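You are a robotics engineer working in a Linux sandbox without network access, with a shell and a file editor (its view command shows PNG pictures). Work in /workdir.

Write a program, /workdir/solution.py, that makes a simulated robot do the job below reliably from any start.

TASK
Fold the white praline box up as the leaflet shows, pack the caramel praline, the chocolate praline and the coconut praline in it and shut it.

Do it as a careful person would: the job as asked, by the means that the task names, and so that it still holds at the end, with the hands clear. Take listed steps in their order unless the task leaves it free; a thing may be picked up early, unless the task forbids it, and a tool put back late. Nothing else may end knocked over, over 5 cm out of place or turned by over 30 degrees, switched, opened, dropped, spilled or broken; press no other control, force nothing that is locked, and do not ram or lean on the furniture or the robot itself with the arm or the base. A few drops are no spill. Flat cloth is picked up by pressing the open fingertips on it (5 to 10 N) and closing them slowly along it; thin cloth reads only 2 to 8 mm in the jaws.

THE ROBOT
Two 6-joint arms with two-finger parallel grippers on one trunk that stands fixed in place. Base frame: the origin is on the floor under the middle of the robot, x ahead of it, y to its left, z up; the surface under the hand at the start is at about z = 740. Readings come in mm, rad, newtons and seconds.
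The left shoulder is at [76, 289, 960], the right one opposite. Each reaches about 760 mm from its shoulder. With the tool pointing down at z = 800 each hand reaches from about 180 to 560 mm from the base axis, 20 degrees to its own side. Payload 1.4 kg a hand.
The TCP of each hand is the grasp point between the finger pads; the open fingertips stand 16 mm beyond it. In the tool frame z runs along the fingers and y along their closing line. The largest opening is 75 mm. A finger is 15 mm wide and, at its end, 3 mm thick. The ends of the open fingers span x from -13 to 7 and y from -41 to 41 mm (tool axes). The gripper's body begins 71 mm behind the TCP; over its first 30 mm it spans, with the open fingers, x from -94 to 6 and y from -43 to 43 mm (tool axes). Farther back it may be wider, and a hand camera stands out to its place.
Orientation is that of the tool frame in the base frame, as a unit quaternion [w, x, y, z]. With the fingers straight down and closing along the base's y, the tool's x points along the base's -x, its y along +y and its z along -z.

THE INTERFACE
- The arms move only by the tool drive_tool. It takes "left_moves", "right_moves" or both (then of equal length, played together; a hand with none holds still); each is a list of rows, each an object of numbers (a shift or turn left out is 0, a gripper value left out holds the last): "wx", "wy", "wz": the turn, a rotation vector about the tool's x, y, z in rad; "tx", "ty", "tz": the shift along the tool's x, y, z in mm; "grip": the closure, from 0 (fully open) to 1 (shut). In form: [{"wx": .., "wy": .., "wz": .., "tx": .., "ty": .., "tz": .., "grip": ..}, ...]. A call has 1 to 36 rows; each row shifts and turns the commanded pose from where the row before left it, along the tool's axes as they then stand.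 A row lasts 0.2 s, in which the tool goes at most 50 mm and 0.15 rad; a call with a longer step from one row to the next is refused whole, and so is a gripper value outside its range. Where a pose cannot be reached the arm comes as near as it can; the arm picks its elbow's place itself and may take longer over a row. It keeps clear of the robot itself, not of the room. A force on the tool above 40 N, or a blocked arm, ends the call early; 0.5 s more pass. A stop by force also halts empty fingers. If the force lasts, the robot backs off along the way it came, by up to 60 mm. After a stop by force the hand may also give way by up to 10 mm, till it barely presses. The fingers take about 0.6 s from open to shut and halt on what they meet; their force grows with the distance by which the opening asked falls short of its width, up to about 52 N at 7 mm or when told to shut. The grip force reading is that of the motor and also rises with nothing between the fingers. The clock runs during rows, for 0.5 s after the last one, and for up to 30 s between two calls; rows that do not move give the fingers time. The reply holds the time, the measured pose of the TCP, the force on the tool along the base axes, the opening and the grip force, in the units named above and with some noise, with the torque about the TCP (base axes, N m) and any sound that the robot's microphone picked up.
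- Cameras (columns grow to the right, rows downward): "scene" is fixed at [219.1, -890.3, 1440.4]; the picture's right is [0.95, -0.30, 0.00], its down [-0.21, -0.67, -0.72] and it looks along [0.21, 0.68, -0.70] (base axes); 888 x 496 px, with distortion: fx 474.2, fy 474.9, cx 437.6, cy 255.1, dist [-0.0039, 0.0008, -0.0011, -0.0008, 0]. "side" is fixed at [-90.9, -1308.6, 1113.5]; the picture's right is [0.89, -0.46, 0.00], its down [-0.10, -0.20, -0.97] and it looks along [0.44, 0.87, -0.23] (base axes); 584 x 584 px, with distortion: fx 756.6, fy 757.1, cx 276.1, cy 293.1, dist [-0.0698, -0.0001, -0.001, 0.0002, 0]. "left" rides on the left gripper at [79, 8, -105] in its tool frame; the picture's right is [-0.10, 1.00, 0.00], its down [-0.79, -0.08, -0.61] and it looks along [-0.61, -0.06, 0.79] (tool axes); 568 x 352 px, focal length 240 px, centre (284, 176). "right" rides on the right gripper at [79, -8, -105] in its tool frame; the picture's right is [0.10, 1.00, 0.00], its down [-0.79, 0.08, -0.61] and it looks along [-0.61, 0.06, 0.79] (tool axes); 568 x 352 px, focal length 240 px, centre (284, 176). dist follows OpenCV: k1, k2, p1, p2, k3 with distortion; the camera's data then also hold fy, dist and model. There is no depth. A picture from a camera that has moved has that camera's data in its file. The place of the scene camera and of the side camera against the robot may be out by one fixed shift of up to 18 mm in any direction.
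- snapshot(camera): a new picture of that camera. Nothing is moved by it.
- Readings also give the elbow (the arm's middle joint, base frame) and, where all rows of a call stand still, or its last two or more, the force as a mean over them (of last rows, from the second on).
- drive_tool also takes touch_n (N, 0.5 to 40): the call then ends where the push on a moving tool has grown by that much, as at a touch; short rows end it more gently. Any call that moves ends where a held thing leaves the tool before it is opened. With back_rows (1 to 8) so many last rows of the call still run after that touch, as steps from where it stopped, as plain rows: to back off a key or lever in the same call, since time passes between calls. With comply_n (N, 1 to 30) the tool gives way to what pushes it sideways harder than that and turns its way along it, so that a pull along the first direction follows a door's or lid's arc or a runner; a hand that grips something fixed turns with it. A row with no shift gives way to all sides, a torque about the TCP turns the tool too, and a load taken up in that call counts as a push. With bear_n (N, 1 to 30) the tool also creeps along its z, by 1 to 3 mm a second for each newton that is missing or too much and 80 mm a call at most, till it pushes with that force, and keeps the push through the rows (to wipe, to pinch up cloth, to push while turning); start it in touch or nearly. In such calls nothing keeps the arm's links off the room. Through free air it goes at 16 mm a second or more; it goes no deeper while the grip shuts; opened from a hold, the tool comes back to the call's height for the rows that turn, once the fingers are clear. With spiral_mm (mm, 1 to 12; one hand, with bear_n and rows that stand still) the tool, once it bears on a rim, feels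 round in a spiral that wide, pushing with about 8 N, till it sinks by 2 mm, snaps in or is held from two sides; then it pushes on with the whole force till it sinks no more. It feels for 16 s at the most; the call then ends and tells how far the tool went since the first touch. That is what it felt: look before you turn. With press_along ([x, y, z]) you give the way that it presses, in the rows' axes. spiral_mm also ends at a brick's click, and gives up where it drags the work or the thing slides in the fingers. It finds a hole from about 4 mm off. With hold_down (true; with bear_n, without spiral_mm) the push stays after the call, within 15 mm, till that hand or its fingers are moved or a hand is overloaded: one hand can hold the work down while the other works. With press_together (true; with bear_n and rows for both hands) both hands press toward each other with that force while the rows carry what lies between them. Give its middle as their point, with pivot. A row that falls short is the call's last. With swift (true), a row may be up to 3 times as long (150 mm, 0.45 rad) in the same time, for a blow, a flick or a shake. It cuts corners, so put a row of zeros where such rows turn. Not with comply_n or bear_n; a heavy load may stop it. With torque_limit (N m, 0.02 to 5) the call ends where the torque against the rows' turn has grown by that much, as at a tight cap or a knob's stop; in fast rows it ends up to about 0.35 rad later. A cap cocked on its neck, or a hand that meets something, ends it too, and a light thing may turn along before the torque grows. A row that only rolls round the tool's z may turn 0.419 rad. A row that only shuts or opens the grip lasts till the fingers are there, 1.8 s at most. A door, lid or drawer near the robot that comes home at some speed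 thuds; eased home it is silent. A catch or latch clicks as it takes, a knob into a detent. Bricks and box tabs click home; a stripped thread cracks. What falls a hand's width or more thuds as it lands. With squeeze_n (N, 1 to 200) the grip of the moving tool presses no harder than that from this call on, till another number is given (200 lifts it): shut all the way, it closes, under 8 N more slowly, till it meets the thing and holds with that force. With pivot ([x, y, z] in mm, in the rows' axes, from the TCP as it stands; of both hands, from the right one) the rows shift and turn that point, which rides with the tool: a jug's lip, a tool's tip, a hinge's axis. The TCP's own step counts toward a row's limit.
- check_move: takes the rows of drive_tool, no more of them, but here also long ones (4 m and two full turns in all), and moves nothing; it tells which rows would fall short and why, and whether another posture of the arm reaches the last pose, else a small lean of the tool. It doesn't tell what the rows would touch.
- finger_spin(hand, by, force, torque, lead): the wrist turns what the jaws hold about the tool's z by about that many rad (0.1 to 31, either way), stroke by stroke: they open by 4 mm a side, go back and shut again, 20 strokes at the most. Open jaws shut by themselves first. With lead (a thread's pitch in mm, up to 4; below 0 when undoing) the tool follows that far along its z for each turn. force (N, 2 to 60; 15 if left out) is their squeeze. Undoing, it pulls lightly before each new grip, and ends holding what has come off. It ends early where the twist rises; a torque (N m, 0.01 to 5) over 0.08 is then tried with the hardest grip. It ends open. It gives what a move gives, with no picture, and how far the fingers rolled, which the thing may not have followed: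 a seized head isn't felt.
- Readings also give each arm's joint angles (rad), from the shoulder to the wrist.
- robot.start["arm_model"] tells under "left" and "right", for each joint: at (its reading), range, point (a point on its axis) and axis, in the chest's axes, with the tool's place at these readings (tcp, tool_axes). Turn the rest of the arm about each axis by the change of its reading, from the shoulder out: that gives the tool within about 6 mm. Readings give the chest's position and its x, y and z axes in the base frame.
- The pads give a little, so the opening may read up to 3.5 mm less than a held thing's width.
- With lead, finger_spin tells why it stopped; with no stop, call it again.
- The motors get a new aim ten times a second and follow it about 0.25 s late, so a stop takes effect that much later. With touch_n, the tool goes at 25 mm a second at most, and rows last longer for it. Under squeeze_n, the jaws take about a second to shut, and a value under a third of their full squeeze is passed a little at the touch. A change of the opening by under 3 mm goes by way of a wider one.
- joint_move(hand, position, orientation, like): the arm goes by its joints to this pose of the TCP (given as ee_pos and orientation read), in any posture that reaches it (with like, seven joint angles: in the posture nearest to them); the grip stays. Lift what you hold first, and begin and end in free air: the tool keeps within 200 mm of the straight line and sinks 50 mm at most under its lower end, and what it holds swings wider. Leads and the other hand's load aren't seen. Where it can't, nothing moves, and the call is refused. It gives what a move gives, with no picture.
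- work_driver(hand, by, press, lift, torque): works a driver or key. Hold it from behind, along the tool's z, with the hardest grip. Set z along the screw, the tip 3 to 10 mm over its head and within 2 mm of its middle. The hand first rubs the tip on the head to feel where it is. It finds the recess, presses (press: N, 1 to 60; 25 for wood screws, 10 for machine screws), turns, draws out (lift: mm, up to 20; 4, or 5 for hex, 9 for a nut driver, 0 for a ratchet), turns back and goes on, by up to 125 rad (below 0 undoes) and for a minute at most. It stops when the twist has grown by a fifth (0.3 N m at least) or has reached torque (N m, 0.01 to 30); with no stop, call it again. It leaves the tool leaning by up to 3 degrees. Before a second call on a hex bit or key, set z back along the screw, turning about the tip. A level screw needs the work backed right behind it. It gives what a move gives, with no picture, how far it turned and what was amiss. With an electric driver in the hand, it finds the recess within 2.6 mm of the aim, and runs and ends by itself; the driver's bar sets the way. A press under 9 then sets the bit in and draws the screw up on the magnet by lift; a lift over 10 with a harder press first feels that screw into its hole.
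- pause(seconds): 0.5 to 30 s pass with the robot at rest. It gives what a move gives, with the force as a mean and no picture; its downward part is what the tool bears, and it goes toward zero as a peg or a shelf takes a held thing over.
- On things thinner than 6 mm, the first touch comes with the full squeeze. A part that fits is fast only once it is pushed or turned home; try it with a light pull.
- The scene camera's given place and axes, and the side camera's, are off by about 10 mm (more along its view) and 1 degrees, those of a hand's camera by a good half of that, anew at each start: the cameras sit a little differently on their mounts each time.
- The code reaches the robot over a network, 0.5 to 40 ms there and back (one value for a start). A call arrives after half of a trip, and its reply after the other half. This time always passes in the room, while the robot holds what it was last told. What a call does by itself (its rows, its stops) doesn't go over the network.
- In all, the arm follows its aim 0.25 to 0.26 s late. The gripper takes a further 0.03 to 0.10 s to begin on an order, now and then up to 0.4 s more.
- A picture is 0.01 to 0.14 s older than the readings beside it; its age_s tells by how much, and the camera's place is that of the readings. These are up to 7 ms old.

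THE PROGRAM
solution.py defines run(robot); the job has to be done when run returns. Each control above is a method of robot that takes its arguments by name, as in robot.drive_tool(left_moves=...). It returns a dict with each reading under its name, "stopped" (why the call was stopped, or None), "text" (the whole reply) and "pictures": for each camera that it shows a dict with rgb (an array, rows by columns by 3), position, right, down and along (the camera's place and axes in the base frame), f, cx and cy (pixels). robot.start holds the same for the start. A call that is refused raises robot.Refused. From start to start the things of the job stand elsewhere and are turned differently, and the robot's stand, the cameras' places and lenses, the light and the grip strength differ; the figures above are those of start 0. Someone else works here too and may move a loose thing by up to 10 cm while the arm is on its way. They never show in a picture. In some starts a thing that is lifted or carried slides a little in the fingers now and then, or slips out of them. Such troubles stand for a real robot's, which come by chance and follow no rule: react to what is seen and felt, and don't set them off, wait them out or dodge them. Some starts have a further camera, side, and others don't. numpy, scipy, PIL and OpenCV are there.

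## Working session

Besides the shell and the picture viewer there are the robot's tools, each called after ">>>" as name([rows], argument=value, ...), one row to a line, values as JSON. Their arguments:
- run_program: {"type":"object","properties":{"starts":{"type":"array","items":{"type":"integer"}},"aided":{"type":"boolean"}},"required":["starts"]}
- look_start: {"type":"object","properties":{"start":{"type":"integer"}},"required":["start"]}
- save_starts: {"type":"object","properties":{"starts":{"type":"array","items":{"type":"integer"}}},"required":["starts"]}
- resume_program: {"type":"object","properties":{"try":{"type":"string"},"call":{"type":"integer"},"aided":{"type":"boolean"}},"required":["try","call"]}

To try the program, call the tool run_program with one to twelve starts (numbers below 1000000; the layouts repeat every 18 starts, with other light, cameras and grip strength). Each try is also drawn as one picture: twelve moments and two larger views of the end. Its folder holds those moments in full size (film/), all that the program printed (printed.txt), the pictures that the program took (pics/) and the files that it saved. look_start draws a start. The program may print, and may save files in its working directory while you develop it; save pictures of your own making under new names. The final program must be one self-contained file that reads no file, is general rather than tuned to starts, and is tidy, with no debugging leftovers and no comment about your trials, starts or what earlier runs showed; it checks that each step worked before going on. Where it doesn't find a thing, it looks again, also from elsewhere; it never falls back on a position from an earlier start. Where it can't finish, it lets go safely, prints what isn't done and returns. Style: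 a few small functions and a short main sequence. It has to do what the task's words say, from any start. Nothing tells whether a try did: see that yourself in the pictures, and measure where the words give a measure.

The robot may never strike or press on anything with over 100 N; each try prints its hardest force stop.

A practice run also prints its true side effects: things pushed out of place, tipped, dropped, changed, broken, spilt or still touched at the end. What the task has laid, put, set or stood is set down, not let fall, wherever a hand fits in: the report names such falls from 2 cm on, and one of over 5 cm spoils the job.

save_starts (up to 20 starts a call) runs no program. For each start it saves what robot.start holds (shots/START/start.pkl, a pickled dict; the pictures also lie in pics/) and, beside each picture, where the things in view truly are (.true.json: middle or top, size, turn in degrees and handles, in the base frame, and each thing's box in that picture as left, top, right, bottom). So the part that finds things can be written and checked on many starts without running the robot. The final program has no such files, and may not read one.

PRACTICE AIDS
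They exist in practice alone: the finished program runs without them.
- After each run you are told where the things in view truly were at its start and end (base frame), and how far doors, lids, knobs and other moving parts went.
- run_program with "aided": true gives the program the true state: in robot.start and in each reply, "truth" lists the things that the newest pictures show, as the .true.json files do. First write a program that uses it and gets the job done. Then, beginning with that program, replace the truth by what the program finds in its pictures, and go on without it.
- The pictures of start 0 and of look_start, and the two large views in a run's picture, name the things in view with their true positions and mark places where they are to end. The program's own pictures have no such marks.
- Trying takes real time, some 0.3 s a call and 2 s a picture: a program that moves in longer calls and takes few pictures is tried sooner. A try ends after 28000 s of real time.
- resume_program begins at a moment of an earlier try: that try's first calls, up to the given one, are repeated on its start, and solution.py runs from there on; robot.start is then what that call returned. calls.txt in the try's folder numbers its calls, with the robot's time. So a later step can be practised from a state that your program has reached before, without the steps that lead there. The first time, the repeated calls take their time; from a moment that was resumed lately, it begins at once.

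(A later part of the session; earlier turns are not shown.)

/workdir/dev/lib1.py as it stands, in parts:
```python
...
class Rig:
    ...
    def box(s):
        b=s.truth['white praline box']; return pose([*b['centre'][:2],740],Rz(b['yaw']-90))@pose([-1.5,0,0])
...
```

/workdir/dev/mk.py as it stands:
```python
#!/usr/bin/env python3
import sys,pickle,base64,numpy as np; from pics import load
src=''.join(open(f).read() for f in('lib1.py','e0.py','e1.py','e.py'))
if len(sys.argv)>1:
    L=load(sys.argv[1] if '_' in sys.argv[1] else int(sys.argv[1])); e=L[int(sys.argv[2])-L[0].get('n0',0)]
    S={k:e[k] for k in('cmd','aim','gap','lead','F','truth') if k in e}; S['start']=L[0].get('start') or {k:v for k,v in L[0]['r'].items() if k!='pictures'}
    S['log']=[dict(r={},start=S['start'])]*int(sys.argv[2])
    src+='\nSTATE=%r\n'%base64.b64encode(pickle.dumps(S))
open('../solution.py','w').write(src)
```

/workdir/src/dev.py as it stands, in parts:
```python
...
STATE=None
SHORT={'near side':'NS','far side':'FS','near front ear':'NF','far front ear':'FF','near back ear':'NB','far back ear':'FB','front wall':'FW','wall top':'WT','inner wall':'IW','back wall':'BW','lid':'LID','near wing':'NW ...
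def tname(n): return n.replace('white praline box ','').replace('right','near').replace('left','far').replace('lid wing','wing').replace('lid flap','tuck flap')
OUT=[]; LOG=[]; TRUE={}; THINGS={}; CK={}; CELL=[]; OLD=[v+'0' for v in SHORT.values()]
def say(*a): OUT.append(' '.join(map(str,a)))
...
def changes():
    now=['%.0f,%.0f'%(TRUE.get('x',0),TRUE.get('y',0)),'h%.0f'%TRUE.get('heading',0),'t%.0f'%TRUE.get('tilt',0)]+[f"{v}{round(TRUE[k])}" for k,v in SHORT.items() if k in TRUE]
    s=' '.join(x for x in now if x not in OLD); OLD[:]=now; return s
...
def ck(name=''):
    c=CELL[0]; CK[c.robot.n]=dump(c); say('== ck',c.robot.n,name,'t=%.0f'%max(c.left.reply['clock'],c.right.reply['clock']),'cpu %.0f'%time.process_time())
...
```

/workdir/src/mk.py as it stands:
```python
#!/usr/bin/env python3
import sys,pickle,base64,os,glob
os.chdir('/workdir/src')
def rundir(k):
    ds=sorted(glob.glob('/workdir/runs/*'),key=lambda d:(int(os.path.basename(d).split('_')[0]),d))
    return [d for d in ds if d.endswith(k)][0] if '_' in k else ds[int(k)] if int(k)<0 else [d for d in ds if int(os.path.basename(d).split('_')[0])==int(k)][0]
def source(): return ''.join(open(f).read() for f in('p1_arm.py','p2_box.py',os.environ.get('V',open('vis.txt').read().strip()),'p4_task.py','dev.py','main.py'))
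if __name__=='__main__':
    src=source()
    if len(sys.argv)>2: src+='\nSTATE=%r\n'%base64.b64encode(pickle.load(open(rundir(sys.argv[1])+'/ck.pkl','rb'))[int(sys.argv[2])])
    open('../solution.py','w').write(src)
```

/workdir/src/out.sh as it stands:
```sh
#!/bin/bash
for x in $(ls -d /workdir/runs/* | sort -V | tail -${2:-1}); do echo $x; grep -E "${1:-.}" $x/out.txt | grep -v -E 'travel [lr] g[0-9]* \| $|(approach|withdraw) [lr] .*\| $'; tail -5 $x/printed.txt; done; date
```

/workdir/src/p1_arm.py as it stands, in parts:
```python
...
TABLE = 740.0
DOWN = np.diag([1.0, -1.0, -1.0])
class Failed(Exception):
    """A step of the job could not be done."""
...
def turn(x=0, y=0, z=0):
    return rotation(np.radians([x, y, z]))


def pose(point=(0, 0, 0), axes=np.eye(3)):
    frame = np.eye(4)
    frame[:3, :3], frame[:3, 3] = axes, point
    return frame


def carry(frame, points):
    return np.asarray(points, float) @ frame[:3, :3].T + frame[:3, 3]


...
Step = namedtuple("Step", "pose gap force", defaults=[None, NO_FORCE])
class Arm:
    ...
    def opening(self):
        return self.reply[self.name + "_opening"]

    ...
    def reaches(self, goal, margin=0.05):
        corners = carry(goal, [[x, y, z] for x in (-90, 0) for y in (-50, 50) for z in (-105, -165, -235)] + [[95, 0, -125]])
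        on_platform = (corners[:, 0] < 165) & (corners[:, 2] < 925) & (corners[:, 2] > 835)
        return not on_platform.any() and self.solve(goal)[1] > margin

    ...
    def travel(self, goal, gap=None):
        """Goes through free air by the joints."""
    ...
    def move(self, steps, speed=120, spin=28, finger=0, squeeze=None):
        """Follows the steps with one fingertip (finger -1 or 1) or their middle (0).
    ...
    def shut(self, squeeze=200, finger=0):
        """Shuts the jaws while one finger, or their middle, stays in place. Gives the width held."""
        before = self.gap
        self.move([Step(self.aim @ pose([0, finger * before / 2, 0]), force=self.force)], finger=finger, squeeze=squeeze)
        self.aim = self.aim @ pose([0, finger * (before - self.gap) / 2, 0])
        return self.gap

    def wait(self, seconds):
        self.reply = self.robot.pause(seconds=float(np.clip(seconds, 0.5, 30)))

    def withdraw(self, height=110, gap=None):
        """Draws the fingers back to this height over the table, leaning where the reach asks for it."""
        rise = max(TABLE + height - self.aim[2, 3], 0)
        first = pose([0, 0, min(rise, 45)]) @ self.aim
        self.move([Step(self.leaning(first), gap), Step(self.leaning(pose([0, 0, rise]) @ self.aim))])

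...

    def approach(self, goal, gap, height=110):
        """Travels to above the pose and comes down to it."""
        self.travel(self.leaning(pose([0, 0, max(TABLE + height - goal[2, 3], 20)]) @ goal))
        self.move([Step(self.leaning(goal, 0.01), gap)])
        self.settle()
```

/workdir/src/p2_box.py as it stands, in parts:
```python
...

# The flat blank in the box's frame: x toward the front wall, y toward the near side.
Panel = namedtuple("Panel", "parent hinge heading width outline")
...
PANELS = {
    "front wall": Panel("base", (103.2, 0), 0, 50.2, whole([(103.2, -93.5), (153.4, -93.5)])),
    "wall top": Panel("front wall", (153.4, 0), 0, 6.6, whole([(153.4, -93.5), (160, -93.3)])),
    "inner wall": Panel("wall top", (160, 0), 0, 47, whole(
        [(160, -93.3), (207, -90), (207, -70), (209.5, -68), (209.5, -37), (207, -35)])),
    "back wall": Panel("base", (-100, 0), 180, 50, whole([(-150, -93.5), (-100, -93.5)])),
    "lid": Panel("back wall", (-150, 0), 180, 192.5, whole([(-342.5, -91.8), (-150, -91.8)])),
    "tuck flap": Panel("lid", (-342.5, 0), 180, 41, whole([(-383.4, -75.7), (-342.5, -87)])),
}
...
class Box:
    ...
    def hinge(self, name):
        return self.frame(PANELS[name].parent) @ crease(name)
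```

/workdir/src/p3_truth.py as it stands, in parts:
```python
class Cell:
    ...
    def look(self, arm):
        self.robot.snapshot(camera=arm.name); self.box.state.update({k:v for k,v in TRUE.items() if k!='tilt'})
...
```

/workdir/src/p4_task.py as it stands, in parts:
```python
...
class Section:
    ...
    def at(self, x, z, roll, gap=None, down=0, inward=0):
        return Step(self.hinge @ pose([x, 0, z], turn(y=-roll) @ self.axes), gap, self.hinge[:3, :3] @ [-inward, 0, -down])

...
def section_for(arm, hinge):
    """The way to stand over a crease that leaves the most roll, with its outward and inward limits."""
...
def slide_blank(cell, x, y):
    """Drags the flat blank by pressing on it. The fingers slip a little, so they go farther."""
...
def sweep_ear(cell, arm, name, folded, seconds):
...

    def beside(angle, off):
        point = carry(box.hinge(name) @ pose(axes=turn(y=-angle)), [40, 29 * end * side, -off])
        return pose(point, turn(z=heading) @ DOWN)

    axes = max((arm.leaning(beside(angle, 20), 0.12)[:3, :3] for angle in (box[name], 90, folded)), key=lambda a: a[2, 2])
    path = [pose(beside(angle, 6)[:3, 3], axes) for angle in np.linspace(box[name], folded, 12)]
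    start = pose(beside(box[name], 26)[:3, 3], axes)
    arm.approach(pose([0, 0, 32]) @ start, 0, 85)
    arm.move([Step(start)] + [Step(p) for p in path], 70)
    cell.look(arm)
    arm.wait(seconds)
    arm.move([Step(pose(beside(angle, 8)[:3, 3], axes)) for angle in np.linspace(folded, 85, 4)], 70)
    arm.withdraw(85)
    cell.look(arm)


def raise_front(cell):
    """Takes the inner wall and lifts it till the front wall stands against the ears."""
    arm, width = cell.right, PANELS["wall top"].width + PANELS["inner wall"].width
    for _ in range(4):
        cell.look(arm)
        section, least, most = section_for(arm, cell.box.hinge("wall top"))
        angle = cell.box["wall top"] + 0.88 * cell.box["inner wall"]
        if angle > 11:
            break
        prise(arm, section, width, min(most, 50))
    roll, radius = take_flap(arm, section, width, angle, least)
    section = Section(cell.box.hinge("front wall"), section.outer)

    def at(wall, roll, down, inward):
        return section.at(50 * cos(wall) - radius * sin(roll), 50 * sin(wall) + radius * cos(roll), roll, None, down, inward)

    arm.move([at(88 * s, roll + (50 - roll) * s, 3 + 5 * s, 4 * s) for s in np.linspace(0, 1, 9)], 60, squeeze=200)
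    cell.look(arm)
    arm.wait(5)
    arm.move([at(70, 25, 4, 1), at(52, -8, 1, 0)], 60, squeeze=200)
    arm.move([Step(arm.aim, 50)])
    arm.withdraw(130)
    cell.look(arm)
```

```bash
cd /workdir/src && python3 - <<'E'
s=open('p1_arm.py').read()
s=s.replace('''    def approach(self, goal, gap, height=110):''','''    def axes_for(self, points, heading, freedom):
        """Hand axes that reach all the points, as upright and as near to the heading as may be."""
        out = np.mean(points, 0)[:2] - self.points[0, :2]
        trials = [(lean, swing) for lean in range(0, 45, 4) for swing in range(-freedom, freedom + 1, 10)]
        for lean, swing in sorted(trials, key=lambda trial: 2 * trial[0] + abs(trial[1])):
            axes = turn(*np.array([out[1], -out[0]]) * lean / norm(out)) @ turn(z=heading + swing) @ DOWN
            if all(self.reaches(pose(point, axes), 0.12) for point in points):
                return axes
        raise Failed(f"the {self.name} hand cannot reach {np.round(points[0])}")

    def approach(self, goal, gap, height=110):''')
open('p1_arm.py','w').write(s)
s=open('p4_task.py').read()
a=s.index('    def beside(angle, off):'); b=s.index('def raise_front')
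s=s[:a]+'''    def beside(angle, off):
        return carry(box.hinge(name) @ pose(axes=turn(y=-angle)), [40, 29 * end * side, -off])

    path = [beside(box[name], 26)] + [beside(angle, 6) for angle in np.linspace(box[name], folded, 12)]
    back = [beside(angle, 8) for angle in np.linspace(folded, 80, 4)]
    axes = arm.axes_for(path[::2], heading, 40)
    arm.approach(pose(path[0] + [0, 0, 32], axes), 0, 85)
    arm.move([Step(pose(point, axes)) for point in path], 70)
    cell.look(arm)
    arm.wait(seconds)
    arm.move([Step(pose(point, axes)) for point in back], 70)
    arm.withdraw(85)
    cell.look(arm)


'''+s[b:]
open('p4_task.py','w').write(s)
E
./mk.py && time python3 fake.py
```

```text
== ck 2  t=2 cpu 0
== ck 27  t=34 cpu 1
== ck 52  t=78 cpu 1
== ck 73  t=116 cpu 1
== ck 95  t=158 cpu 2
== ck 120 end t=195 cpu 2
real	0m1.860s
user	0m1.957s
sys	0m0.078s
```

>>> run_program(starts=[13], aided=true)

```text
start 13: the program ran to its end; ended at 101 s after 50 calls; force stops 0; side effects: none; picture: runs/021_start13/film.png
truly, at the start (base frame, mm): white praline box middle [404.0, -51.0, 741.0], turned 179.0 degrees; caramel praline middle [478.0, 294.0, 758.0], turned -86.0 degrees; white praline box inside top [404.0, -53.0, 743.0], turned 179.0 degrees; chocolate praline middle [398.0, 289.0, 758.0], turned -46.0 degrees; coconut praline middle [318.0, 283.0, 758.0], turned -6.0 degrees; white praline box right side middle [283.0, -50.0, 741.0], turned to 0.0 degrees (shut 90.0, open 0.0); praline board middle [398.0, 289.0, 745.0], turned 94.0 degrees; white praline box right front ear middle [284.0, 78.0, 741.0], turned to -0.0 degrees (shut 90.0, open 0.0); white praline box right back ear middle [281.0, -176.0, 741.0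], turned to 0.0 degrees (shut 90.0, open 0.0); white praline box inner wall middle [406.0, 132.0, 741.0], turned to 0.0 degrees (shut 90.0, open 0.0); white praline box front wall middle [405.0, 76.0, 741.0], turned to -0.0 degrees (shut 90.0, open 0.0); white praline box wall top middle [406.0, 104.0, 741.0], turned to -0.0 degrees (shut 90.0, open 0.0); white praline box back wall middle [403.0, -178.0, 741.0], turned to -0.0 degrees (shut 90.0, open 0.0); white praline box left side middle [526.0, -52.0, 741.0], turned to 0.0 degrees (shut 90.0, open 0.0); white praline box right lid wing middle [290.0, -301.0, 741.0], turned to 0.0 degrees (shut 90.0, open 0.0); white praline box left front ear middle [527.0, 75.0, 741.0], turned to -0.0 degrees (shut 90.0, open 0.0)
truly, at the end (base frame, mm): white praline box middle [431.0, -156.0, 741.0], turned 175.0 degrees; caramel praline middle [478.0, 294.0, 758.0], turned -86.0 degrees; white praline box inside top [431.0, -158.0, 743.0], turned 175.0 degrees; chocolate praline middle [398.0, 289.0, 758.0], turned -46.0 degrees; coconut praline middle [318.0, 283.0, 758.0], turned -6.0 degrees; white praline box left side middle [552.0, -167.0, 742.0], turned to 0.0 degrees (shut 90.0, open 0.0); white praline box left back ear middle [541.0, -292.0, 742.0], turned to 1.2 degrees (shut 90.0, open 0.0); white praline box back wall middle [420.0, -282.0, 741.0], turned to 0.0 degrees (shut 90.0, open 0.0); white praline box left front ear middle [563.0, -40.0, 742.0], turned to 0.3 degrees (shut 90.0, open 0.0); white praline box front wall middle [442.0, -30.0, 742.0], turned to 0.0 degrees (shut 90.0, open 0.0); white praline box wall top middle [445.0, -1.0, 742.0], turned to 0.0 degrees (shut 90.0, open 0.0); praline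 board middle [398.0, 289.0, 745.0], turned 94.0 degrees; white praline box right side middle [310.0, -145.0, 742.0], turned to 0.3 degrees (shut 90.0, open 0.0); white praline box inner wall middle [447.0, 26.0, 742.0], turned to 0.0 degrees (shut 90.0, open 0.0); white praline box left lid wing middle [520.0, -417.0, 742.0], turned to 0.2 degrees (shut 90.0, open 0.0); praline box leaflet middle [732.0, -55.0, 873.0], turned -75.0 degrees
truly, parts that move: white praline box right side turns from 90 (shut) to 0 (open) degrees: 0 at the start, 0 to 0.3 on the way, 0.3 at the end; white praline box right front ear turns from 90 (shut) to 0 (open) degrees: -0 at the start, -0 to -0 on the way, -0 at the end; white praline box right back ear turns from 90 (shut) to 0 (open) degrees: 0 at the start, 0 to 0.2 on the way, 0.2 at the end; white praline box inner wall turns from 90 (shut) to 0 (open) degrees: 0 at the start, 0 to 0 on the way, 0 at the end; white praline box front wall turns from 90 (shut) to 0 (open) degrees: -0 at the start, -0 to 0.1 on the way, 0 at the end; white praline box wall top turns from 90 (shut) to 0 (open) degrees: -0 at the start, -0 to -0 on the way, 0 at the end; white praline box back wall turns from 90 (shut) to 0 (open) degrees: -0 at the start, -0 to 0.1 on the way, 0 at the end; white praline box left side turns from 90 (shut) to 0 (open) degrees: 0 at the start, 0 to 14.6 on the way, 0 at the end
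```

```bash
cd /workdir/src && ./out.sh
```

```text
/workdir/runs/021_start13
3 approach/travel r g75 | FB0 LID0 FG0
5 slide_bla r e -2,0,-2 F 1,0,-3 g70 | 409,-157 h86 TF0
== ck 6  t=9 cpu 0
10 fold_flap/prise r e 0,3,-2 F -1,1,24 g64 | 
11 fold_flap/prise r e 0,-4,-3 F -3,6,21 g57 | 
12 prise/shut r e 0,-3,-2 F -2,4,21 g47 | 412,-157
13 fold_flap/prise r e -2,3,-5 F 0,-3,19 g46 | FS15
14 fold_flap/prise r e -2,-2,-2 F -2,5,10 g60 | 412,-156 FS0
15 fold_flap/prise r e -4,-4,-2 F -2,10,22 g59 | 
16 prise/shut r e -1,-5,-3 F -1,2,22 g39 | 418,-157
17 fold_flap/prise r e 1,1,-1 F 0,2,-1 g64 | 413,-156
21 fold_flap/prise r e -3,3,-2 F 1,-1,24 g63 | 
22 fold_flap/prise r e -2,-3,-2 F 0,-4,22 g57 | 
23 prise/shut r e -2,-4,-2 F 0,-2,21 g46 | 417,-156
24 fold_flap/prise r e -2,3,-5 F -1,-4,20 g46 | FS14
25 fold_flap/prise r e -2,-2,-2 F 0,1,10 g60 | FS0 FB1
26 fold_flap/prise r e -3,-4,-2 F -2,10,21 g60 | 
27 prise/shut r e -3,-6,-2 F 0,1,21 g40 | 423,-156
28 fold_flap/prise r e 0,2,-1 F -1,6,0 g64 | 419,-156
32 fold_flap/prise r e -4,3,-1 F -1,4,25 g63 | 
33 fold_flap/prise r e -2,-1,-3 F 1,-2,21 g58 | 
34 prise/shut r e -3,-4,-2 F -1,5,22 g44 | 422,-156
35 fold_flap/prise r e -2,3,-5 F -1,-4,20 g44 | FS14
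36 fold_flap/prise r e -3,0,-3 F -1,7,10 g60 | 421,-156 FS0
37 fold_flap/prise r e -4,-3,-3 F -2,12,22 g59 | 422,-156
38 prise/shut r e -2,-4,-3 F 0,0,22 g38 | 428,-156
39 fold_flap/prise r e 0,3,-3 F -1,11,-1 g64 | 423,-156
43 fold_flap/prise r e -1,1,-3 F -2,11,24 g63 | 
44 fold_flap/prise r e 0,-5,-2 F -1,-2,21 g57 | 
45 prise/shut r e 0,-4,-2 F -2,1,21 g47 | 428,-155 h85
46 fold_flap/prise r e 0,2,-5 F -1,-4,19 g46 | FS14
47 fold_flap/prise r e -1,-3,-2 F 0,-3,10 g59 | FS0
48 fold_flap/prise r e -2,-4,-3 F -2,11,22 g59 | 
49 prise/shut r e -1,-5,-3 F 1,-4,22 g41 | 433,-156
50 fold_flap/prise r e -1,2,-5 F -1,-1,0 g0 | 431,-157 stopped in row 9 (right hand): the arm was blocked (hand on something outside); the commanded pose is now the measured one
EXC <run_path>.Failed: the right arm was stopped: stopped in row 9 (right hand): the arm was blocked (hand on something outside); the commanded pose is now the measured one ['run:556', 'main:565', 'fold_flap:422', 'prise:371', 'move:194', 'drive:211']
== ck 50 end t=101 cpu 1
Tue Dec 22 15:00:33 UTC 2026
```

```bash
cd /workdir && cat dev/e_side.py | head -70; for r in 017 018 019 020; do echo == $r; cut -c1-150 runs/${r}_start13/out.txt | head -24; done
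```

```text
def main(g):
    h='right'; drag(g,pose([390,-170,740],Rz(90)))
    name='left side'; W=50; c=-90
    HH=lambda:g.box()@pose([0,-96.5,0],Rz(-90))
    H=HH(); land(g,H,c,17,-3,25,-15); g.snap(h)
    g.go(h,hand(H,c,15,-3,62.5,2),62.5,F=[0,0,-25,-15*np.sign(c)],v=2); g.show('shut',h,H,-31*np.sign(c)); g.snap(h)
    g.go(h,None,0,F=[0,0,-25,-15*np.sign(c)],v=100,squeeze_n=18); gap=g.r['right_opening']; g.show('sq',h,H,-gap/2*np.sign(c))
    for p in (5,15,30,42):
        g.go(h,hand(H,c,gap-49,p,gap),F=[0,0,-25,-gap/2*np.sign(c)]); g.show('roll',h,H,-gap/2*np.sign(c))
    g.snap(h); g.gap[h]=g.r['right_opening']+5; g.go(h,None,75,F=[0,0,-10,-gap/2*np.sign(c)],v=100,squeeze_n=200)
    leave(g,H,c,14,10)
    for stage in range(3):
        t0=g.truth[name]['now']; D=min(52,69-W*cosd(t0)); c0=W*sind(t0)
        if t0<5: return
        H=HH(); land(g,H,c,D,0,18,-37,z=c0+10); g.snap(h)
        pg=[]
        for t in np.arange(t0,181,10):
            cc=min(c0,np.interp(t,[t0,max(t0+20,90)],[c0,26])); p,q=link(W,D,t,cc) if t<130 else (0,0)
            if t-p>88: p,q=link(24,D,t,0)
            if p>48: break
            pg.append((p,min(q,75)))
        say(t,pg[-1])
        for i in range(0,len(pg),3): roll(g,H,c,D,pg[i:i+3],18)
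        g.snap(h); leave(g,H,c,D,10,60)
    for i in range(2):
        g.r=g.robot.pause(seconds=10); g.note(g.r); g.show('wait',h,H)
== 017
46 p 0 r -21,-0,28 > -22,-1,28 F -7,-2,1 g72 | 374,-180,741 y175 t0 LS17
47 p 0 r -21,-0,2 > -22,-0,3 F -1,-1,19 g72 | 374,-180,741 y175 t0 LS17
to 81.3 [22.3  3.  43.1 57.6 52.6 16. ]
49 p 18 r -20,-0,4 > -17,1,4 F 2,1,14 g63 | 373,-180,741 y175 t0 LS19
50 p 37 r -20,-0,5 > -18,1,6 F 3,2,13 g54 | 374,-180,741 y175 t0 LS19
51 p 43 r -21,-0,4 > -20,-0,4 F 1,0,17 g54 | 374,-180,741 y175 t0 LS19
53 p 0 r -22,-0,60 > -24,-1,59 F -11,-3,0 g75 | 371,-180,741 y175 t0 LS19
54 p 0 r -23,-0,29 > -24,1,29 F 2,1,2 g75 | 371,-180,741 y175 t0 LS19
55 p 0 r -23,-0,2 > -25,1,3 F 1,-2,19 g75 | 371,-180,741 y175 t0 LS19
to 83.2 [22.8  3.  42.5 56.9 51.9 16. ]
57 p 18 r -21,-0,4 > -20,0,5 F 4,2,15 g63 | 372,-180,741 y175 t0 LS18
58 p 37 r -21,-0,5 > -20,-0,6 F 1,2,14 g54 | 373,-180,741 y175 t0 LS18
59 p 43 r -22,-0,4 > -21,-1,5 F 0,1,18 g54 | 373,-180,741 y175 t0 LS18
61 p 0 r -23,-0,60 > -23,-1,61 F -8,-4,0 g75 | 373,-180,741 y175 t0 LS18
62 p 0 r -22,-0,29 > -23,-1,29 F 2,0,3 g75 | 373,-180,741 y175 t0 LS18
63 p 0 r -22,-0,2 > -24,-1,3 F -2,0,20 g75 | 373,-180,741 y175 t0 LS18
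to 82.3 [22.5  3.  42.8 57.2 52.2 16. ]
65 p 18 r -21,-0,3 > -21,1,4 F 4,2,13 g64 | 372,-180,741 y175 t0 LS18
66 p 37 r -21,-0,4 > -20,1,6 F 2,1,15 g57 | 373,-179,741 y175 t0 LS18
67 p 43 r -21,0,4 > -20,-1,5 F -0,2,17 g54 | 373,-179,741 y175 t0 LS18
69 p 0 r -23,-0,60 > -23,-1,60 F -6,-1,-0 g75 | 372,-180,742 y175 t0 LS18
70 wait r -20,-110,60 > -21,-111,60 F -2,5,1 g75 | 372,-180,742 y175 t0 LS18
71 wait r -20,-110,60 > -21,-111,60 F -1,5,-0 g75 | 372,-180,742 y175 t0 LS18
== 018
r 16 gap 30.066178644327618
46 m -12 r 36,-0,31 > 35,-2,32 F -16,-5,1 g44 | 374,-180,741 y175 t0 LS17
47 m -12 r 30,0,5 > 29,2,6 F 8,2,-0 g44 | 374,-180,741 y175 t0 LS17
49 shut r 30,0,5 > 10,1,35 F 2,2,10 g3 | 371,-180,741 y175 t0 LS72
51 m 6 r -0,-0,18 > -5,1,38 F 4,2,12 g2 | 371,-180,741 y175 t0 LS94
52 m 32 r -7,-0,16 > -2,2,31 F -1,1,9 g2 | 394,-180,741 y174 t0 LS125
53 m 58 r -13,0,11 > -6,3,25 F 4,1,11 g4 | 398,-181,741 y174 t0 LS142 LF-9 LB-9
55 m 1 r 4,-0,62 > 3,-1,60 F -2,-1,-3 g28 | 376,-182,742 y175 t0 LS73 LF-1 LB-1
r 8 gap 3.8572407440972425
56 m -12 r 15,0,62 > 13,-1,63 F -13,-3,-0 g17 | 376,-182,742 y175 t0 LS73 LF-1 LB-1
57 m -12 r 4,-0,11 > 1,2,10 F -4,-2,3 g17 | 376,-182,742 y175 t0 LS73 LF-1 LB-1
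59 shut r 4,-0,11 > 0,2,10 F -4,-2,3 g2 | 375,-181,741 y175 t0 LS77 LF-1 LB-1
61 m 6 r 0,0,10 > -2,1,11 F 7,2,3 g2 | 375,-181,741 y175 t0 LS95 LF-1 LB-1
62 m 32 r -3,-0,9 > -5,1,10 F 3,0,4 g2 | 375,-181,741 y175 t0 LS121 LF-1 LB-1
63 m 58 r -6,0,7 > -8,1,8 F 2,1,14 g3 | 375,-181,741 y175 t0 LS144 LF-10 LB-10
65 m 2 r 3,-0,62 > 2,0,60 F 1,1,-3 g28 | 374,-181,741 y175 t0 LS77 LF-1 LB-1
r 8 gap 1.4419748640469607
66 m -12 r 13,-0,62 > 13,-1,63 F -10,-2,0 g15 | 374,-181,741 y175 t0 LS77 LF-1 LB-1
67 m -12 r 3,0,11 > 1,1,11 F 1,0,2 g15 | 374,-181,741 y175 t0 LS77 LF-1 LB-1
69 shut r 3,0,11 > 1,1,11 F -1,-2,3 g2 | 374,-181,741 y175 t0 LS77 LF-1 LB-1
71 m 6 r 0,-0,10 > -1,1,12 F 8,3,4 g2 | 374,-180,741 y175 t0 LS95 LF-1 LB-1
72 m 32 r -3,-0,9 > -5,1,11 F 3,-0,5 g2 | 374,-180,741 y175 t0 LS121 LF-1 LB-1
73 m 58 r -6,0,7 > -7,2,10 F 4,3,13 g3 | 375,-180,742 y175 t0 LS144 LF-10 LB-10
76 m 4 r 1,-0,62 > -1,3,62 F -1,-1,-3 g28 | 376,-180,741 y175 t0 LS88 LF-11 LB-12
== 019
79 p -4 r -6,0,25 > -4,1,25 F -2,0,3 g64 | 376,-180,741 y175 t0 LS88 LB-12
   ! None ["right hand out of reach, approached as far as the arm can: row 8 (row 8: the arm would meet the robot's body; short by 6.0 mm and 0.017 ra
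80 p -4 r -6,0,2 > -5,3,4 F 2,-2,23 g64 | 376,-180,741 y175 t0 LS88 LB-12
82 p -4 r -6,0,2 > -5,3,4 F 5,-4,19 g56 | 375,-179,741 y175 t0 LS88 LB-12
85 p 37 r 4,0,9 > -1,1,5 F 8,3,9 g34 | 377,-179,741 y175 t0 RS7 LS88 LB-12
87 p 10 r -4,0,35 > -11,-1,44 F -4,-2,-3 g75 | 381,-179,741 y174 t0 RS7 LS87 LB-12
r 28 gap 21
88 m -12 r 42,-0,21 > 32,-2,28 F -4,-3,-2 g35 | 381,-179,741 y174 t0 RS7 LS87 LB-12
89 m -12 r 38,0,5 > 29,2,10 F 2,-0,5 g35 | 382,-179,742 y174 t0 RS2 LS87 LB-12
90 m -12 r 6,-0,29 > 9,-1,28 F 1,-1,-2 g0 | 389,-182,741 y174 t0 RS5 LS87 LB-12
91 shut r 6,-0,29 > 9,-1,28 F 0,-0,-4 g0 | 389,-182,741 y174 t0 RS5 LS87 LB-12
92 m 42 r -19,0,22 > -39,-8,16 F 6,2,2 g0 | 389,-182,741 y174 t0 RS5 LS87 LF-11 LB-12
95 m -12 r 35,-0,58 > 27,-3,66 F -1,2,-1 g70 | 389,-182,741 y174 t0 RS5 LS87 LB-12
r 30 gap 20
96 m -12 r 43,-0,20 > 33,1,26 F 1,-1,4 g33 | 389,-182,741 y174 t0 RS5 LS87 LB-12
97 m -12 r 39,-0,4 > 30,1,10 F 1,-0,5 g34 | 390,-182,742 y174 t0 RS2 LS87 LB-12
98 m -12 r 6,-0,31 > 11,-0,28 F 0,-0,-4 g1 | 394,-183,741 y173 t0 RS5 LS87 LB-12
99 shut r 6,-0,31 > 10,-0,29 F 1,-0,-3 g1 | 394,-183,741 y173 t0 RS5 LS87 LB-12
100 m 42 r -20,0,24 > -39,-8,19 F 9,3,2 g1 | 394,-183,741 y173 t0 RS5 LS87 LF-11 LB-12
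103 m -12 r 35,-0,58 > 26,-4,66 F -2,2,-6 g70 | 394,-183,741 y173 t0 RS5 LS87 LB-12
106 p -4 r -6,0,25 > 1,1,40 F 0,-0,2 g56 | 394,-183,741 y173 t0 RS5 LS87 LB-12
107 p -4 r -6,0,2 > -2,1,4 F -2,-0,20 g56 | 394,-183,742 y173 t0 RS5 LS87 LB-12
109 p -4 r -6,0,2 > 0,0,5 F 8,-3,15 g49 | 395,-183,742 y174 t0 RS5 LS87 LB-12
112 p 50 r 10,0,18 > -1,8,8 F 2,-0,6 g5 | 394,-182,742 y173 t0 RS5 LS87 LB-12 LW3
== 020
77 jump r -250,-114,68 e -4,0,0 F 1,2,1 g28 | 376,-180 y175 t0 LS88 LF-11 LB-12
78 p -4 r -6,0,25 e -2,-3,-2 F -1,1,2 g56 | 
79 p -4 r -6,0,2 e -2,-4,2 F -8,1,25 g55 | 
81 p -4 r -6,0,2 e 5,-5,2 F 6,-1,21 g48 | 
left lid wing S 18 [(-4, 42.6), (-2, 42.4, 15, 2.2), (0, 42.2, 15, 4.4), (3, 42.1, 15, 7.5), (6, 42.0, 14, 10.7), (10, 42.1, 16, 14.7), (14, 41.9, 16,
91 p 5 r -2,0,65 e 0,0,-2 F 0,0,-3 g70 | 
92 jump r -250,-115,68 e 0,-1,1 F 0,-1,0 g70 | 
93 p -4 r -3,0,25 e -1,-1,-1 F -1,1,2 g53 | 
94 p -4 r -3,0,2 e -1,-1,2 F -5,2,26 g52 | 
96 p -4 r -3,0,2 e 4,-2,1 F 3,0,21 g46 | 377,-180
left lid wing S 18 [(-4, 40.6), (-2, 40.5, 15, 6.6), (0, 40.5, 15, 8.7), (3, 40.4, 14, 11.6), (6, 40.5, 18, 14.8), (10, 39.9, 16, 18.4), (14, 39.9, 15
106 p 5 r 1,0,65 e -1,1,-3 F -1,0,-4 g70 | 374,-179 y174 LS87 LW9
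107 jump r -363,8,68 e 1,3,-3 F -4,-6,-1 g70 | 
108 p -4 r -6,0,25 e 0,-1,-1 F -1,-3,3 g55 | 
109 p -4 r -6,0,2 e 1,-2,1 F -4,1,27 g54 | 
111 p -4 r -6,0,2 e 2,-1,1 F 2,2,23 g48 | 374,-182
lid flap S 12 [(-4, 46.9), (-2, 46.7, 14, 2.9), (0, 46.8, 13, 5.3), (3, 46.7, 12, 8.6), (6, 46.5, 12, 12.2), (10, 46.4, 10, 16.6), (14, 46.0, 8, 21.6)
121 p 5 r -7,0,65 e 0,0,0 F 2,5,-2 g70 | 376,-166 y175 TF6
122 jump r -351,1,68 e 0,-1,0 F 1,-1,0 g70 | 
123 p -4 r -3,0,25 e -2,-1,-1 F -1,0,3 g52 | 
124 p -4 r -3,0,2 e -1,-1,2 F -2,1,26 g52 | 
126 p -4 r -3,0,2 e 3,1,2 F 1,2,24 g46 | 376,-168
lid flap S 18 [(-4, 42.9), (-2, 42.7, 15, 8.7), (0, 42.6, 17, 11.1), (3, 42.7, 16, 14.2), (6, 42.4, 14, 17.3), (10, 39.5, 16, 21.9), (14, 39.2, 15, 25
136 p 5 r -3,0,65 e 0,0,1 F 0,1,-4 g70 | 372,-160 y176 TF11
```

```bash
cd /workdir && grep ' S ' runs/020_start13/out.txt; for r in 013 014 015 016; do echo == $r; grep -E 'shut|sq|roll' runs/${r}_start13/out.txt runs/${r}_start13/printed.txt -h | cut -c1-130| head -12; done; cat dev/e.py
```

```text
left lid wing S 18 [(-4, 42.6), (-2, 42.4, 15, 2.2), (0, 42.2, 15, 4.4), (3, 42.1, 15, 7.5), (6, 42.0, 14, 10.7), (10, 42.1, 16, 14.7), (14, 41.9, 16, 19.0), (18, 30.3, 0, 3.5)]
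left lid wing S 18 [(-4, 40.6), (-2, 40.5, 15, 6.6), (0, 40.5, 15, 8.7), (3, 40.4, 14, 11.6), (6, 40.5, 18, 14.8), (10, 39.9, 16, 18.4), (14, 39.9, 15, 22.9), (18, 39.5, 14, 27.0)]
lid flap S 12 [(-4, 46.9), (-2, 46.7, 14, 2.9), (0, 46.8, 13, 5.3), (3, 46.7, 12, 8.6), (6, 46.5, 12, 12.2), (10, 46.4, 10, 16.6), (14, 46.0, 8, 21.6), (18, 43.3, 10, 25.6)]
lid flap S 18 [(-4, 42.9), (-2, 42.7, 15, 8.7), (0, 42.6, 17, 11.1), (3, 42.7, 16, 14.2), (6, 42.4, 14, 17.3), (10, 39.5, 16, 21.9), (14, 39.2, 15, 25.5), (18, 39.1, 14, 29.6)]
inner wall S 26 [(-4, 50.9), (-2, 50.9, 21, 1.8), (0, 50.9, 22, 3.6), (3, 50.8, 22, 6.4), (6, 50.7, 21, 8.6), (10, 50.6, 23, 10.6), (14, 50.3, 22, 13.0), (18, 50.3, 23, 15.7)]
== 013
== 014
== 015
== 016
def probe(g,H,c,W,D,S,N,name,steps,h='right'):
    q=W+D+8
    g.jump(h,hand(H,c,D,-4,q,70)); pin(g,H,c,[(D,25,-4,q,q,0)],30); pin(g,H,c,[(D,2,-4,q,q,0),(D,2,-4,q,q,N)]); g.snap(h)
    pin(g,H,c,[(D,2,-4.5,q-7,q-7,N)],3); grip(g,h,0,squeeze_n=S); q=g.r[h+'_opening']; D=q-W+1; o=[(-4,q)]
    for p in steps:
        pin(g,H,c,[(D,3,p,q,0,N)]); _out.pop(); o.append((p,g.r[h+'_opening'],round(g.r[h+'_gripper_force']),g.truth[name]['now']))
        if o[-1][1]<q-10: break
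    say(name,'S',S,o); g.snap(h); g.gap[h]=g.r[h+'_opening']
    pin(g,H,c,[(D,3,p,q+8,q+8,8),(D,3,10,70,70,6),(D,65,5,70,70,0)],20,squeeze_n=200)
def sweep(g,h,y,z,R):
    T=pose([330,y,z],R); D=inv(g.cmd[h])@T; d=R.T@[-6,0,0]
    rows=[dict(zip(('tx','ty','tz','wx','wy','wz'),map(float,[*D[:3,3],*logR(D[:3,:3])])))]+[dict(zip(('tx','ty','tz'),map(float,d)))]*30
    r=g.robot.check_move(**{h+'_moves':rows}); return r['text']
def main(g):
    h='right'; HH=lambda p,a:g.box()@pose([*p,0],Rz(a)); st=(-2,0,3,6,10,14,18)
    probe(g,HH([-250,-91.8],-90),90,42,6,18,22,'left lid wing',st)
    probe(g,HH([-250,-91.8],-90),90,42,3,18,22,'left lid wing',st)
    probe(g,HH([-342.5,0],180),-90,41,6,12,22,'lid flap',st)
    probe(g,HH([-342.5,0],180),-90,41,3,18,22,'lid flap',st)
    probe(g,HH([160,20],0),90,47,9,26,28,'inner wall',st)
    g.jump(h,pose([330,-200,850],Rz(180)@DOWN))
    res={}
    for y in(-300,-150,0):
        for z in(756,700):
            for t in(0,15,30):
                res[y,z,t]=sweep(g,h,y,z,Ry(-t)@Rz(-90)@DOWN)
    pickle.dump(res,open('res.pkl','wb'))
```

```bash
cd /workdir/src && cp main.py main_seq.py && cat > main.py <<'E'
def park(arm): s=1 if arm.name=='left' else -1; arm.travel(pose([330,s*330+(0 if s>0 else -120),TABLE+190],turn(z=180)@DOWN))
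def seat(arm,section,width,S,N,D=3):
    o=section.outer; g=width+D
    arm.approach(section.at(width+7-g/2,18,-6).pose,g,60)
    arm.move([section.at(width+7,-1.5,-6),section.at(width+7,-1.5,-6,down=3),section.at(width-3,-1.5,-6,down=3,inward=2),section.at(width-3,-1.5,-4,down=N)],30,finger=o)
    return width-1-arm.shut(S,-o)
def trial(cell,name,S,N,roll,spin,D=3,waits=14):
    R=cell.right; cell.look(R); w=PANELS[name].width
    section,least,most=section_for(R,cell.box.hinge(name)); i=-section.outer; n0=len(OUT); a0=TRUE[name]
    pin=seat(R,section,w,S,N,D); cell.look(R); o=[R.opening()]
    R.move([section.at(pin,1.5,roll,down=N)],spin=spin,finger=i,squeeze=S); t0=R.reply['clock']
    for k in range(waits):
        o.append((round(R.opening(),1),round(TRUE[name])))
        if R.opening()<w-10: break
        R.wait(0.5)
    f=R.reply['right_gripper_force']; R.gap=R.opening()
    R.move([section.at(pin,1.5,roll,w+12,10)],300,finger=i); R.move([section.at(pin,1.5,10,w+12,3),section.at(pin,45,5)],80,finger=i)
    del OUT[n0:]; say(name,'S',S,'N',N,'roll',roll,'from',a0,'to',TRUE[name],'n',len(o)-1,o[:3],o[-3:],changes())
def main(cell):
    L,R,box=cell.left,cell.right,cell.box
    if not STATE: park(L); slide_blank(cell,405,-170); ck()
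    for S in(30,18,12,8): trial(cell,'far side',S,21,10,28)
    trial(cell,'near side',12,20,26,60,waits=3)
    trial(cell,'far wing',8,20,26,60,waits=3)
    trial(cell,'near wing',18,20,26,60,waits=3)
    trial(cell,'tuck flap',10,20,22,60,D=20,waits=3)
E
./mk.py 21 6 && python3 fake.py
```

```text
== ck 78 end t=84 cpu 2
```

>>> resume_program(try="021_start13", call=6, aided=true)

```text
start 13: the program ran to its end; ended at 18 s after 8 calls; force stops 1, the hardest at 40 N; side effects: none; picture: runs/022_start13/film.png
truly, at the start (base frame, mm): white praline box middle [404.0, -51.0, 741.0], turned 179.0 degrees; caramel praline middle [478.0, 294.0, 758.0], turned -86.0 degrees; white praline box inside top [404.0, -53.0, 743.0], turned 179.0 degrees; chocolate praline middle [398.0, 289.0, 758.0], turned -46.0 degrees; coconut praline middle [318.0, 283.0, 758.0], turned -6.0 degrees; white praline box right side middle [283.0, -50.0, 741.0], turned to 0.0 degrees (shut 90.0, open 0.0); praline board middle [398.0, 289.0, 745.0], turned 94.0 degrees; white praline box right front ear middle [284.0, 78.0, 741.0], turned to -0.0 degrees (shut 90.0, open 0.0); white praline box right back ear middle [281.0, -176.0, 741.0], turned to 0.0 degrees (shut 90.0, open 0.0); white praline box inner wall middle [406.0, 132.0, 741.0], turned to 0.0 degrees (shut 90.0, open 0.0); white praline box front wall middle [405.0, 76.0, 741.0], turned to -0.0 degrees (shut 90.0, open 0.0); white praline box wall top middle [406.0, 104.0, 741.0], turned to -0.0 degrees (shut 90.0, open 0.0); white praline box back wall middle [403.0, -178.0, 741.0], turned to -0.0 degrees (shut 90.0, open 0.0); white praline box left side middle [526.0, -52.0, 741.0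], turned to 0.0 degrees (shut 90.0, open 0.0); white praline box right lid wing middle [290.0, -301.0, 741.0], turned to 0.0 degrees (shut 90.0, open 0.0); white praline box left front ear middle [527.0, 75.0, 741.0], turned to -0.0 degrees (shut 90.0, open 0.0)
truly, at the end (base frame, mm): white praline box middle [407.0, -156.0, 741.0], turned 176.0 degrees; caramel praline middle [478.0, 294.0, 758.0], turned -86.0 degrees; white praline box inside top [407.0, -158.0, 743.0], turned 176.0 degrees; chocolate praline middle [398.0, 289.0, 758.0], turned -46.0 degrees; coconut praline middle [318.0, 283.0, 758.0], turned -6.0 degrees; white praline box left side middle [528.0, -164.0, 742.0], turned to 0.0 degrees (shut 90.0, open 0.0); white praline box left back ear middle [520.0, -290.0, 742.0], turned to 0.7 degrees (shut 90.0, open 0.0); white praline box left front ear middle [536.0, -37.0, 742.0], turned to 0.2 degrees (shut 90.0, open 0.0); white praline box back wall middle [399.0, -283.0, 741.0], turned to 0.0 degrees (shut 90.0, open 0.0); white praline box front wall middle [415.0, -30.0, 742.0], turned to 0.1 degrees (shut 90.0, open 0.0); white praline box wall top middle [417.0, -1.0, 742.0], turned to -0.0 degrees (shut 90.0, open 0.0); praline board middle [398.0, 289.0, 745.0], turned 94.0 degrees; white praline box inner wall middle [418.0, 27.0, 742.0], turned to -0.0 degrees (shut 90.0, open 0.0); praline box leaflet middle [732.0, -55.0, 873.0], turned -75.0 degrees; white praline box right side middle [285.0, -148.0, 742.0], turned to 0.3 degrees (shut 90.0, open 0.0); white praline box left lid wing middle [502.0, -414.0, 742.0], turned to 0.2 degrees (shut 90.0, open 0.0)
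truly, parts that move: white praline box right side turns from 90 (shut) to 0 (open) degrees: 0 at the start, 0 to 0.3 on the way, 0.3 at the end; white praline box right front ear turns from 90 (shut) to 0 (open) degrees: -0 at the start, -0 to -0 on the way, -0 at the end; white praline box right back ear turns from 90 (shut) to 0 (open) degrees: 0 at the start, 0 to 0.2 on the way, 0.2 at the end; white praline box inner wall turns from 90 (shut) to 0 (open) degrees: 0 at the start, 0 to 0 on the way, -0 at the end; white praline box front wall turns from 90 (shut) to 0 (open) degrees: -0 at the start, -0 to 0.1 on the way, 0.1 at the end; white praline box wall top turns from 90 (shut) to 0 (open) degrees: -0 at the start, -0 to -0 on the way, -0 at the end; white praline box back wall turns from 90 (shut) to 0 (open) degrees: -0 at the start, -0 to 0.1 on the way, 0 at the end; white praline box left side turns from 90 (shut) to 0 (open) degrees: 0 at the start, 0 to 13 on the way, 0 at the end
```

```bash
cd /workdir/src && ./out.sh
```

```text
/workdir/runs/022_start13
10 trial/seat r e 1,-2,-5 F 1,-11,20 g53 | 
11 seat/shut r e 0,-6,-4 F -3,4,20 g38 | 408,-157 FS2
13 trial r e 0,7,-3 F -1,-4,21 g38 | FS13
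14 trial r e 3,11,0 F -1,-2,0 g45 | 407,-157 FS0 FB1 stopped in row 2 (right hand): the force on the tool passed its limit at 40 N (the readings are from after the stop); the commanded pose is now the measured one
EXC <run_path>.Failed: the right arm was stopped: stopped in row 2 (right hand): the force on the tool passed its limit at 40 N (the readings are from after the stop); the commanded pose is now the measured one ['run:556', 'main:582', 'trial:577', 'move:194', 'drive:211']
== ck 14 end t=18 cpu 0
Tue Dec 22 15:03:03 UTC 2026
```

```bash
cd /workdir/src && ./pics.py -1 1 900 12:200,90,380,220
```

```text
(no output)
```

View /workdir/view/a.png

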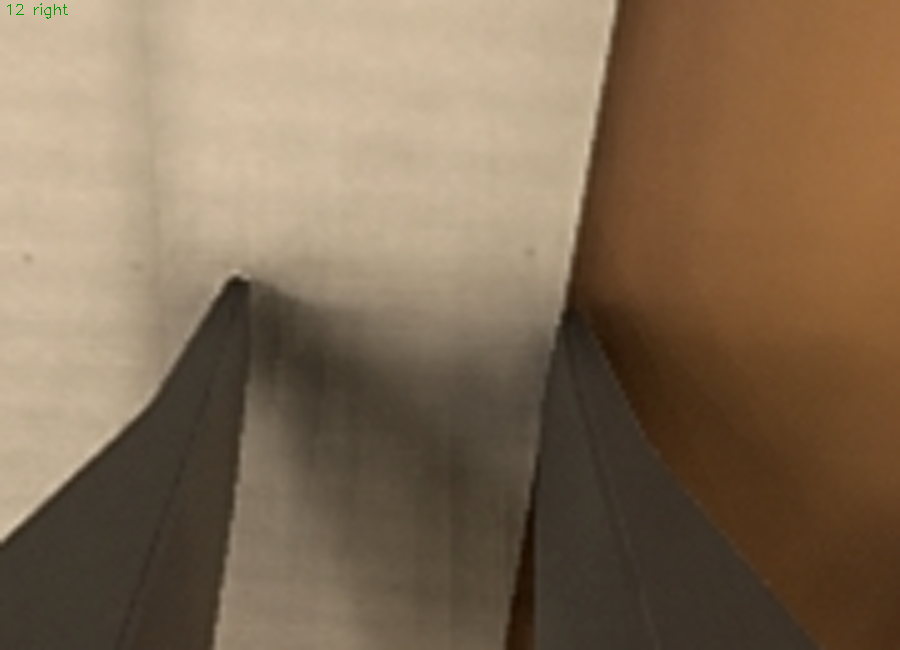

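```bash
cd /workdir/src && python3 - <<'E'
s=open('main.py').read()
s=s.replace("for S in(30,18,12,8)","for S in(18,12,7.5)")
s=s.replace("R.move([section.at(pin,1.5,roll,w+12,10)],300,finger=i); R.move([section.at(pin,1.5,10,w+12,3),section.at(pin,45,5)],80,finger=i)","R.move([section.at(pin,1.5,roll,R.gap+4,10),section.at(pin,1.5,roll,w+12,2),section.at(pin,45,5)],60,finger=i)")
open('main.py','w').write(s)
E
./mk.py 21 6 && python3 fake.py
```

```text
== ck 62 end t=72 cpu 1
```

>>> resume_program(try="021_start13", call=6, aided=true)

```text
start 13: the program ran to its end; ended at 111 s after 85 calls; force stops 0; side effects: none; picture: runs/023_start13/film.png
truly, at the start (base frame, mm): white praline box middle [404.0, -51.0, 741.0], turned 179.0 degrees; caramel praline middle [478.0, 294.0, 758.0], turned -86.0 degrees; white praline box inside top [404.0, -53.0, 743.0], turned 179.0 degrees; chocolate praline middle [398.0, 289.0, 758.0], turned -46.0 degrees; coconut praline middle [318.0, 283.0, 758.0], turned -6.0 degrees; white praline box right side middle [283.0, -50.0, 741.0], turned to 0.0 degrees (shut 90.0, open 0.0); praline board middle [398.0, 289.0, 745.0], turned 94.0 degrees; white praline box right front ear middle [284.0, 78.0, 741.0], turned to -0.0 degrees (shut 90.0, open 0.0); white praline box right back ear middle [281.0, -176.0, 741.0], turned to 0.0 degrees (shut 90.0, open 0.0); white praline box inner wall middle [406.0, 132.0, 741.0], turned to 0.0 degrees (shut 90.0, open 0.0); white praline box front wall middle [405.0, 76.0, 741.0], turned to -0.0 degrees (shut 90.0, open 0.0); white praline box wall top middle [406.0, 104.0, 741.0], turned to -0.0 degrees (shut 90.0, open 0.0); white praline box back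 wall middle [403.0, -178.0, 741.0], turned to -0.0 degrees (shut 90.0, open 0.0); white praline box left side middle [526.0, -52.0, 741.0], turned to 0.0 degrees (shut 90.0, open 0.0); white praline box right lid wing middle [290.0, -301.0, 741.0], turned to 0.0 degrees (shut 90.0, open 0.0); white praline box left front ear middle [527.0, 75.0, 741.0], turned to -0.0 degrees (shut 90.0, open 0.0)
truly, at the end (base frame, mm): white praline box middle [403.0, -158.0, 742.0], turned 177.0 degrees; caramel praline middle [478.0, 294.0, 758.0], turned -86.0 degrees; white praline box inside top [403.0, -160.0, 743.0], turned 177.0 degrees; chocolate praline middle [398.0, 289.0, 758.0], turned -46.0 degrees; coconut praline middle [318.0, 283.0, 758.0], turned -6.0 degrees; white praline box lid flap middle [384.0, -523.0, 742.0], turned to 0.2 degrees (shut 90.0, open 0.0); white praline box lid middle [390.0, -406.0, 741.0], turned to 0.0 degrees (shut 90.0, open 0.0); white praline box right lid wing middle [278.0, -404.0, 742.0], turned to 0.2 degrees (shut 90.0, open 0.0); white praline box left lid wing middle [501.0, -416.0, 742.0], turned to 0.2 degrees (shut 90.0, open 0.0); praline board middle [398.0, 289.0, 745.0], turned 94.0 degrees; white praline box back wall middle [396.0, -285.0, 742.0], turned to -0.0 degrees (shut 90.0, open 0.0); white praline box right back ear middle [275.0, -278.0, 742.0], turned to 0.5 degrees (shut 90.0, open 0.0); white praline box left back ear middle [518.0, -291.0, 742.0], turned to 0.5 degrees (shut 90.0, open 0.0); blue dish cloth middle [631.0, -672.0, 759.0], its own corners [[521.0, -718.0, 746.0], [615.0, -635.0, 741.0], [754.0, -600.0, 741.0], [629.0, -726.0, 741.0]], 34% lying open; white praline box right side middle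 [281.0, -152.0, 742.0], turned to 0.0 degrees (shut 90.0, open 0.0); white praline box left side middle [524.0, -165.0, 742.0], turned to 0.1 degrees (shut 90.0, open 0.0)
truly, parts that move: white praline box right side turns from 90 (shut) to 0 (open) degrees: 0 at the start, 0 to 0.3 on the way, 0 at the end; white praline box right front ear turns from 90 (shut) to 0 (open) degrees: -0 at the start, -0 to -0 on the way, 0 at the end; white praline box right back ear turns from 90 (shut) to 0 (open) degrees: 0 at the start, 0 to 0.5 on the way, 0.5 at the end; white praline box inner wall turns from 90 (shut) to 0 (open) degrees: 0 at the start, 0 to 0 on the way, -0 at the end; white praline box front wall turns from 90 (shut) to 0 (open) degrees: -0 at the start, -0 to 0.1 on the way, 0 at the end; white praline box wall top turns from 90 (shut) to 0 (open) degrees: -0 at the start, -0 to -0 on the way, -0 at the end; white praline box back wall turns from 90 (shut) to 0 (open) degrees: -0 at the start, -0.1 to 0.1 on the way, -0 at the end; white praline box left side turns from 90 (shut) to 0 (open) degrees: 0 at the start, 0 to 12.7 on the way, 0.1 at the end
```

```bash
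cd /workdir/src && ./out.sh
```

```text
/workdir/runs/023_start13
far side S 18 N 21 roll 10 from 0.3 to 0.0 n 14 [45.8, (45.8, 12), (45.8, 12)] [(46.1, 12), (46.1, 12), (46.1, 12)] 
far side S 12 N 21 roll 10 from 0.0 to 0.1 n 14 [46.9, (47.0, 13), (47.0, 13)] [(47.0, 13), (47.0, 13), (47.0, 13)] 
far side S 7.5 N 21 roll 10 from 0.1 to 0.1 n 1 [47.4, (35.2, 0)] [47.4, (35.2, 0)] 
near side S 12 N 20 roll 26 from 0.2 to 0.0 n 1 [44.1, (16.2, 0)] [44.1, (16.2, 0)] 
far wing S 8 N 20 roll 26 from 0.2 to 0.1 n 1 [38.8, (20.7, 0)] [38.8, (20.7, 0)] 
near wing S 18 N 20 roll 26 from 0.1 to 0.0 n 1 [32.6, (15.2, 0)] [32.6, (15.2, 0)] 
tuck flap S 10 N 20 roll 22 from 0.2 to 0.2 n 2 [55.4, (35.0, 0), (18.4, 0)] [55.4, (35.0, 0), (18.4, 0)] 
== ck 91 end t=111 cpu 1
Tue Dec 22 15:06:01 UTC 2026
```

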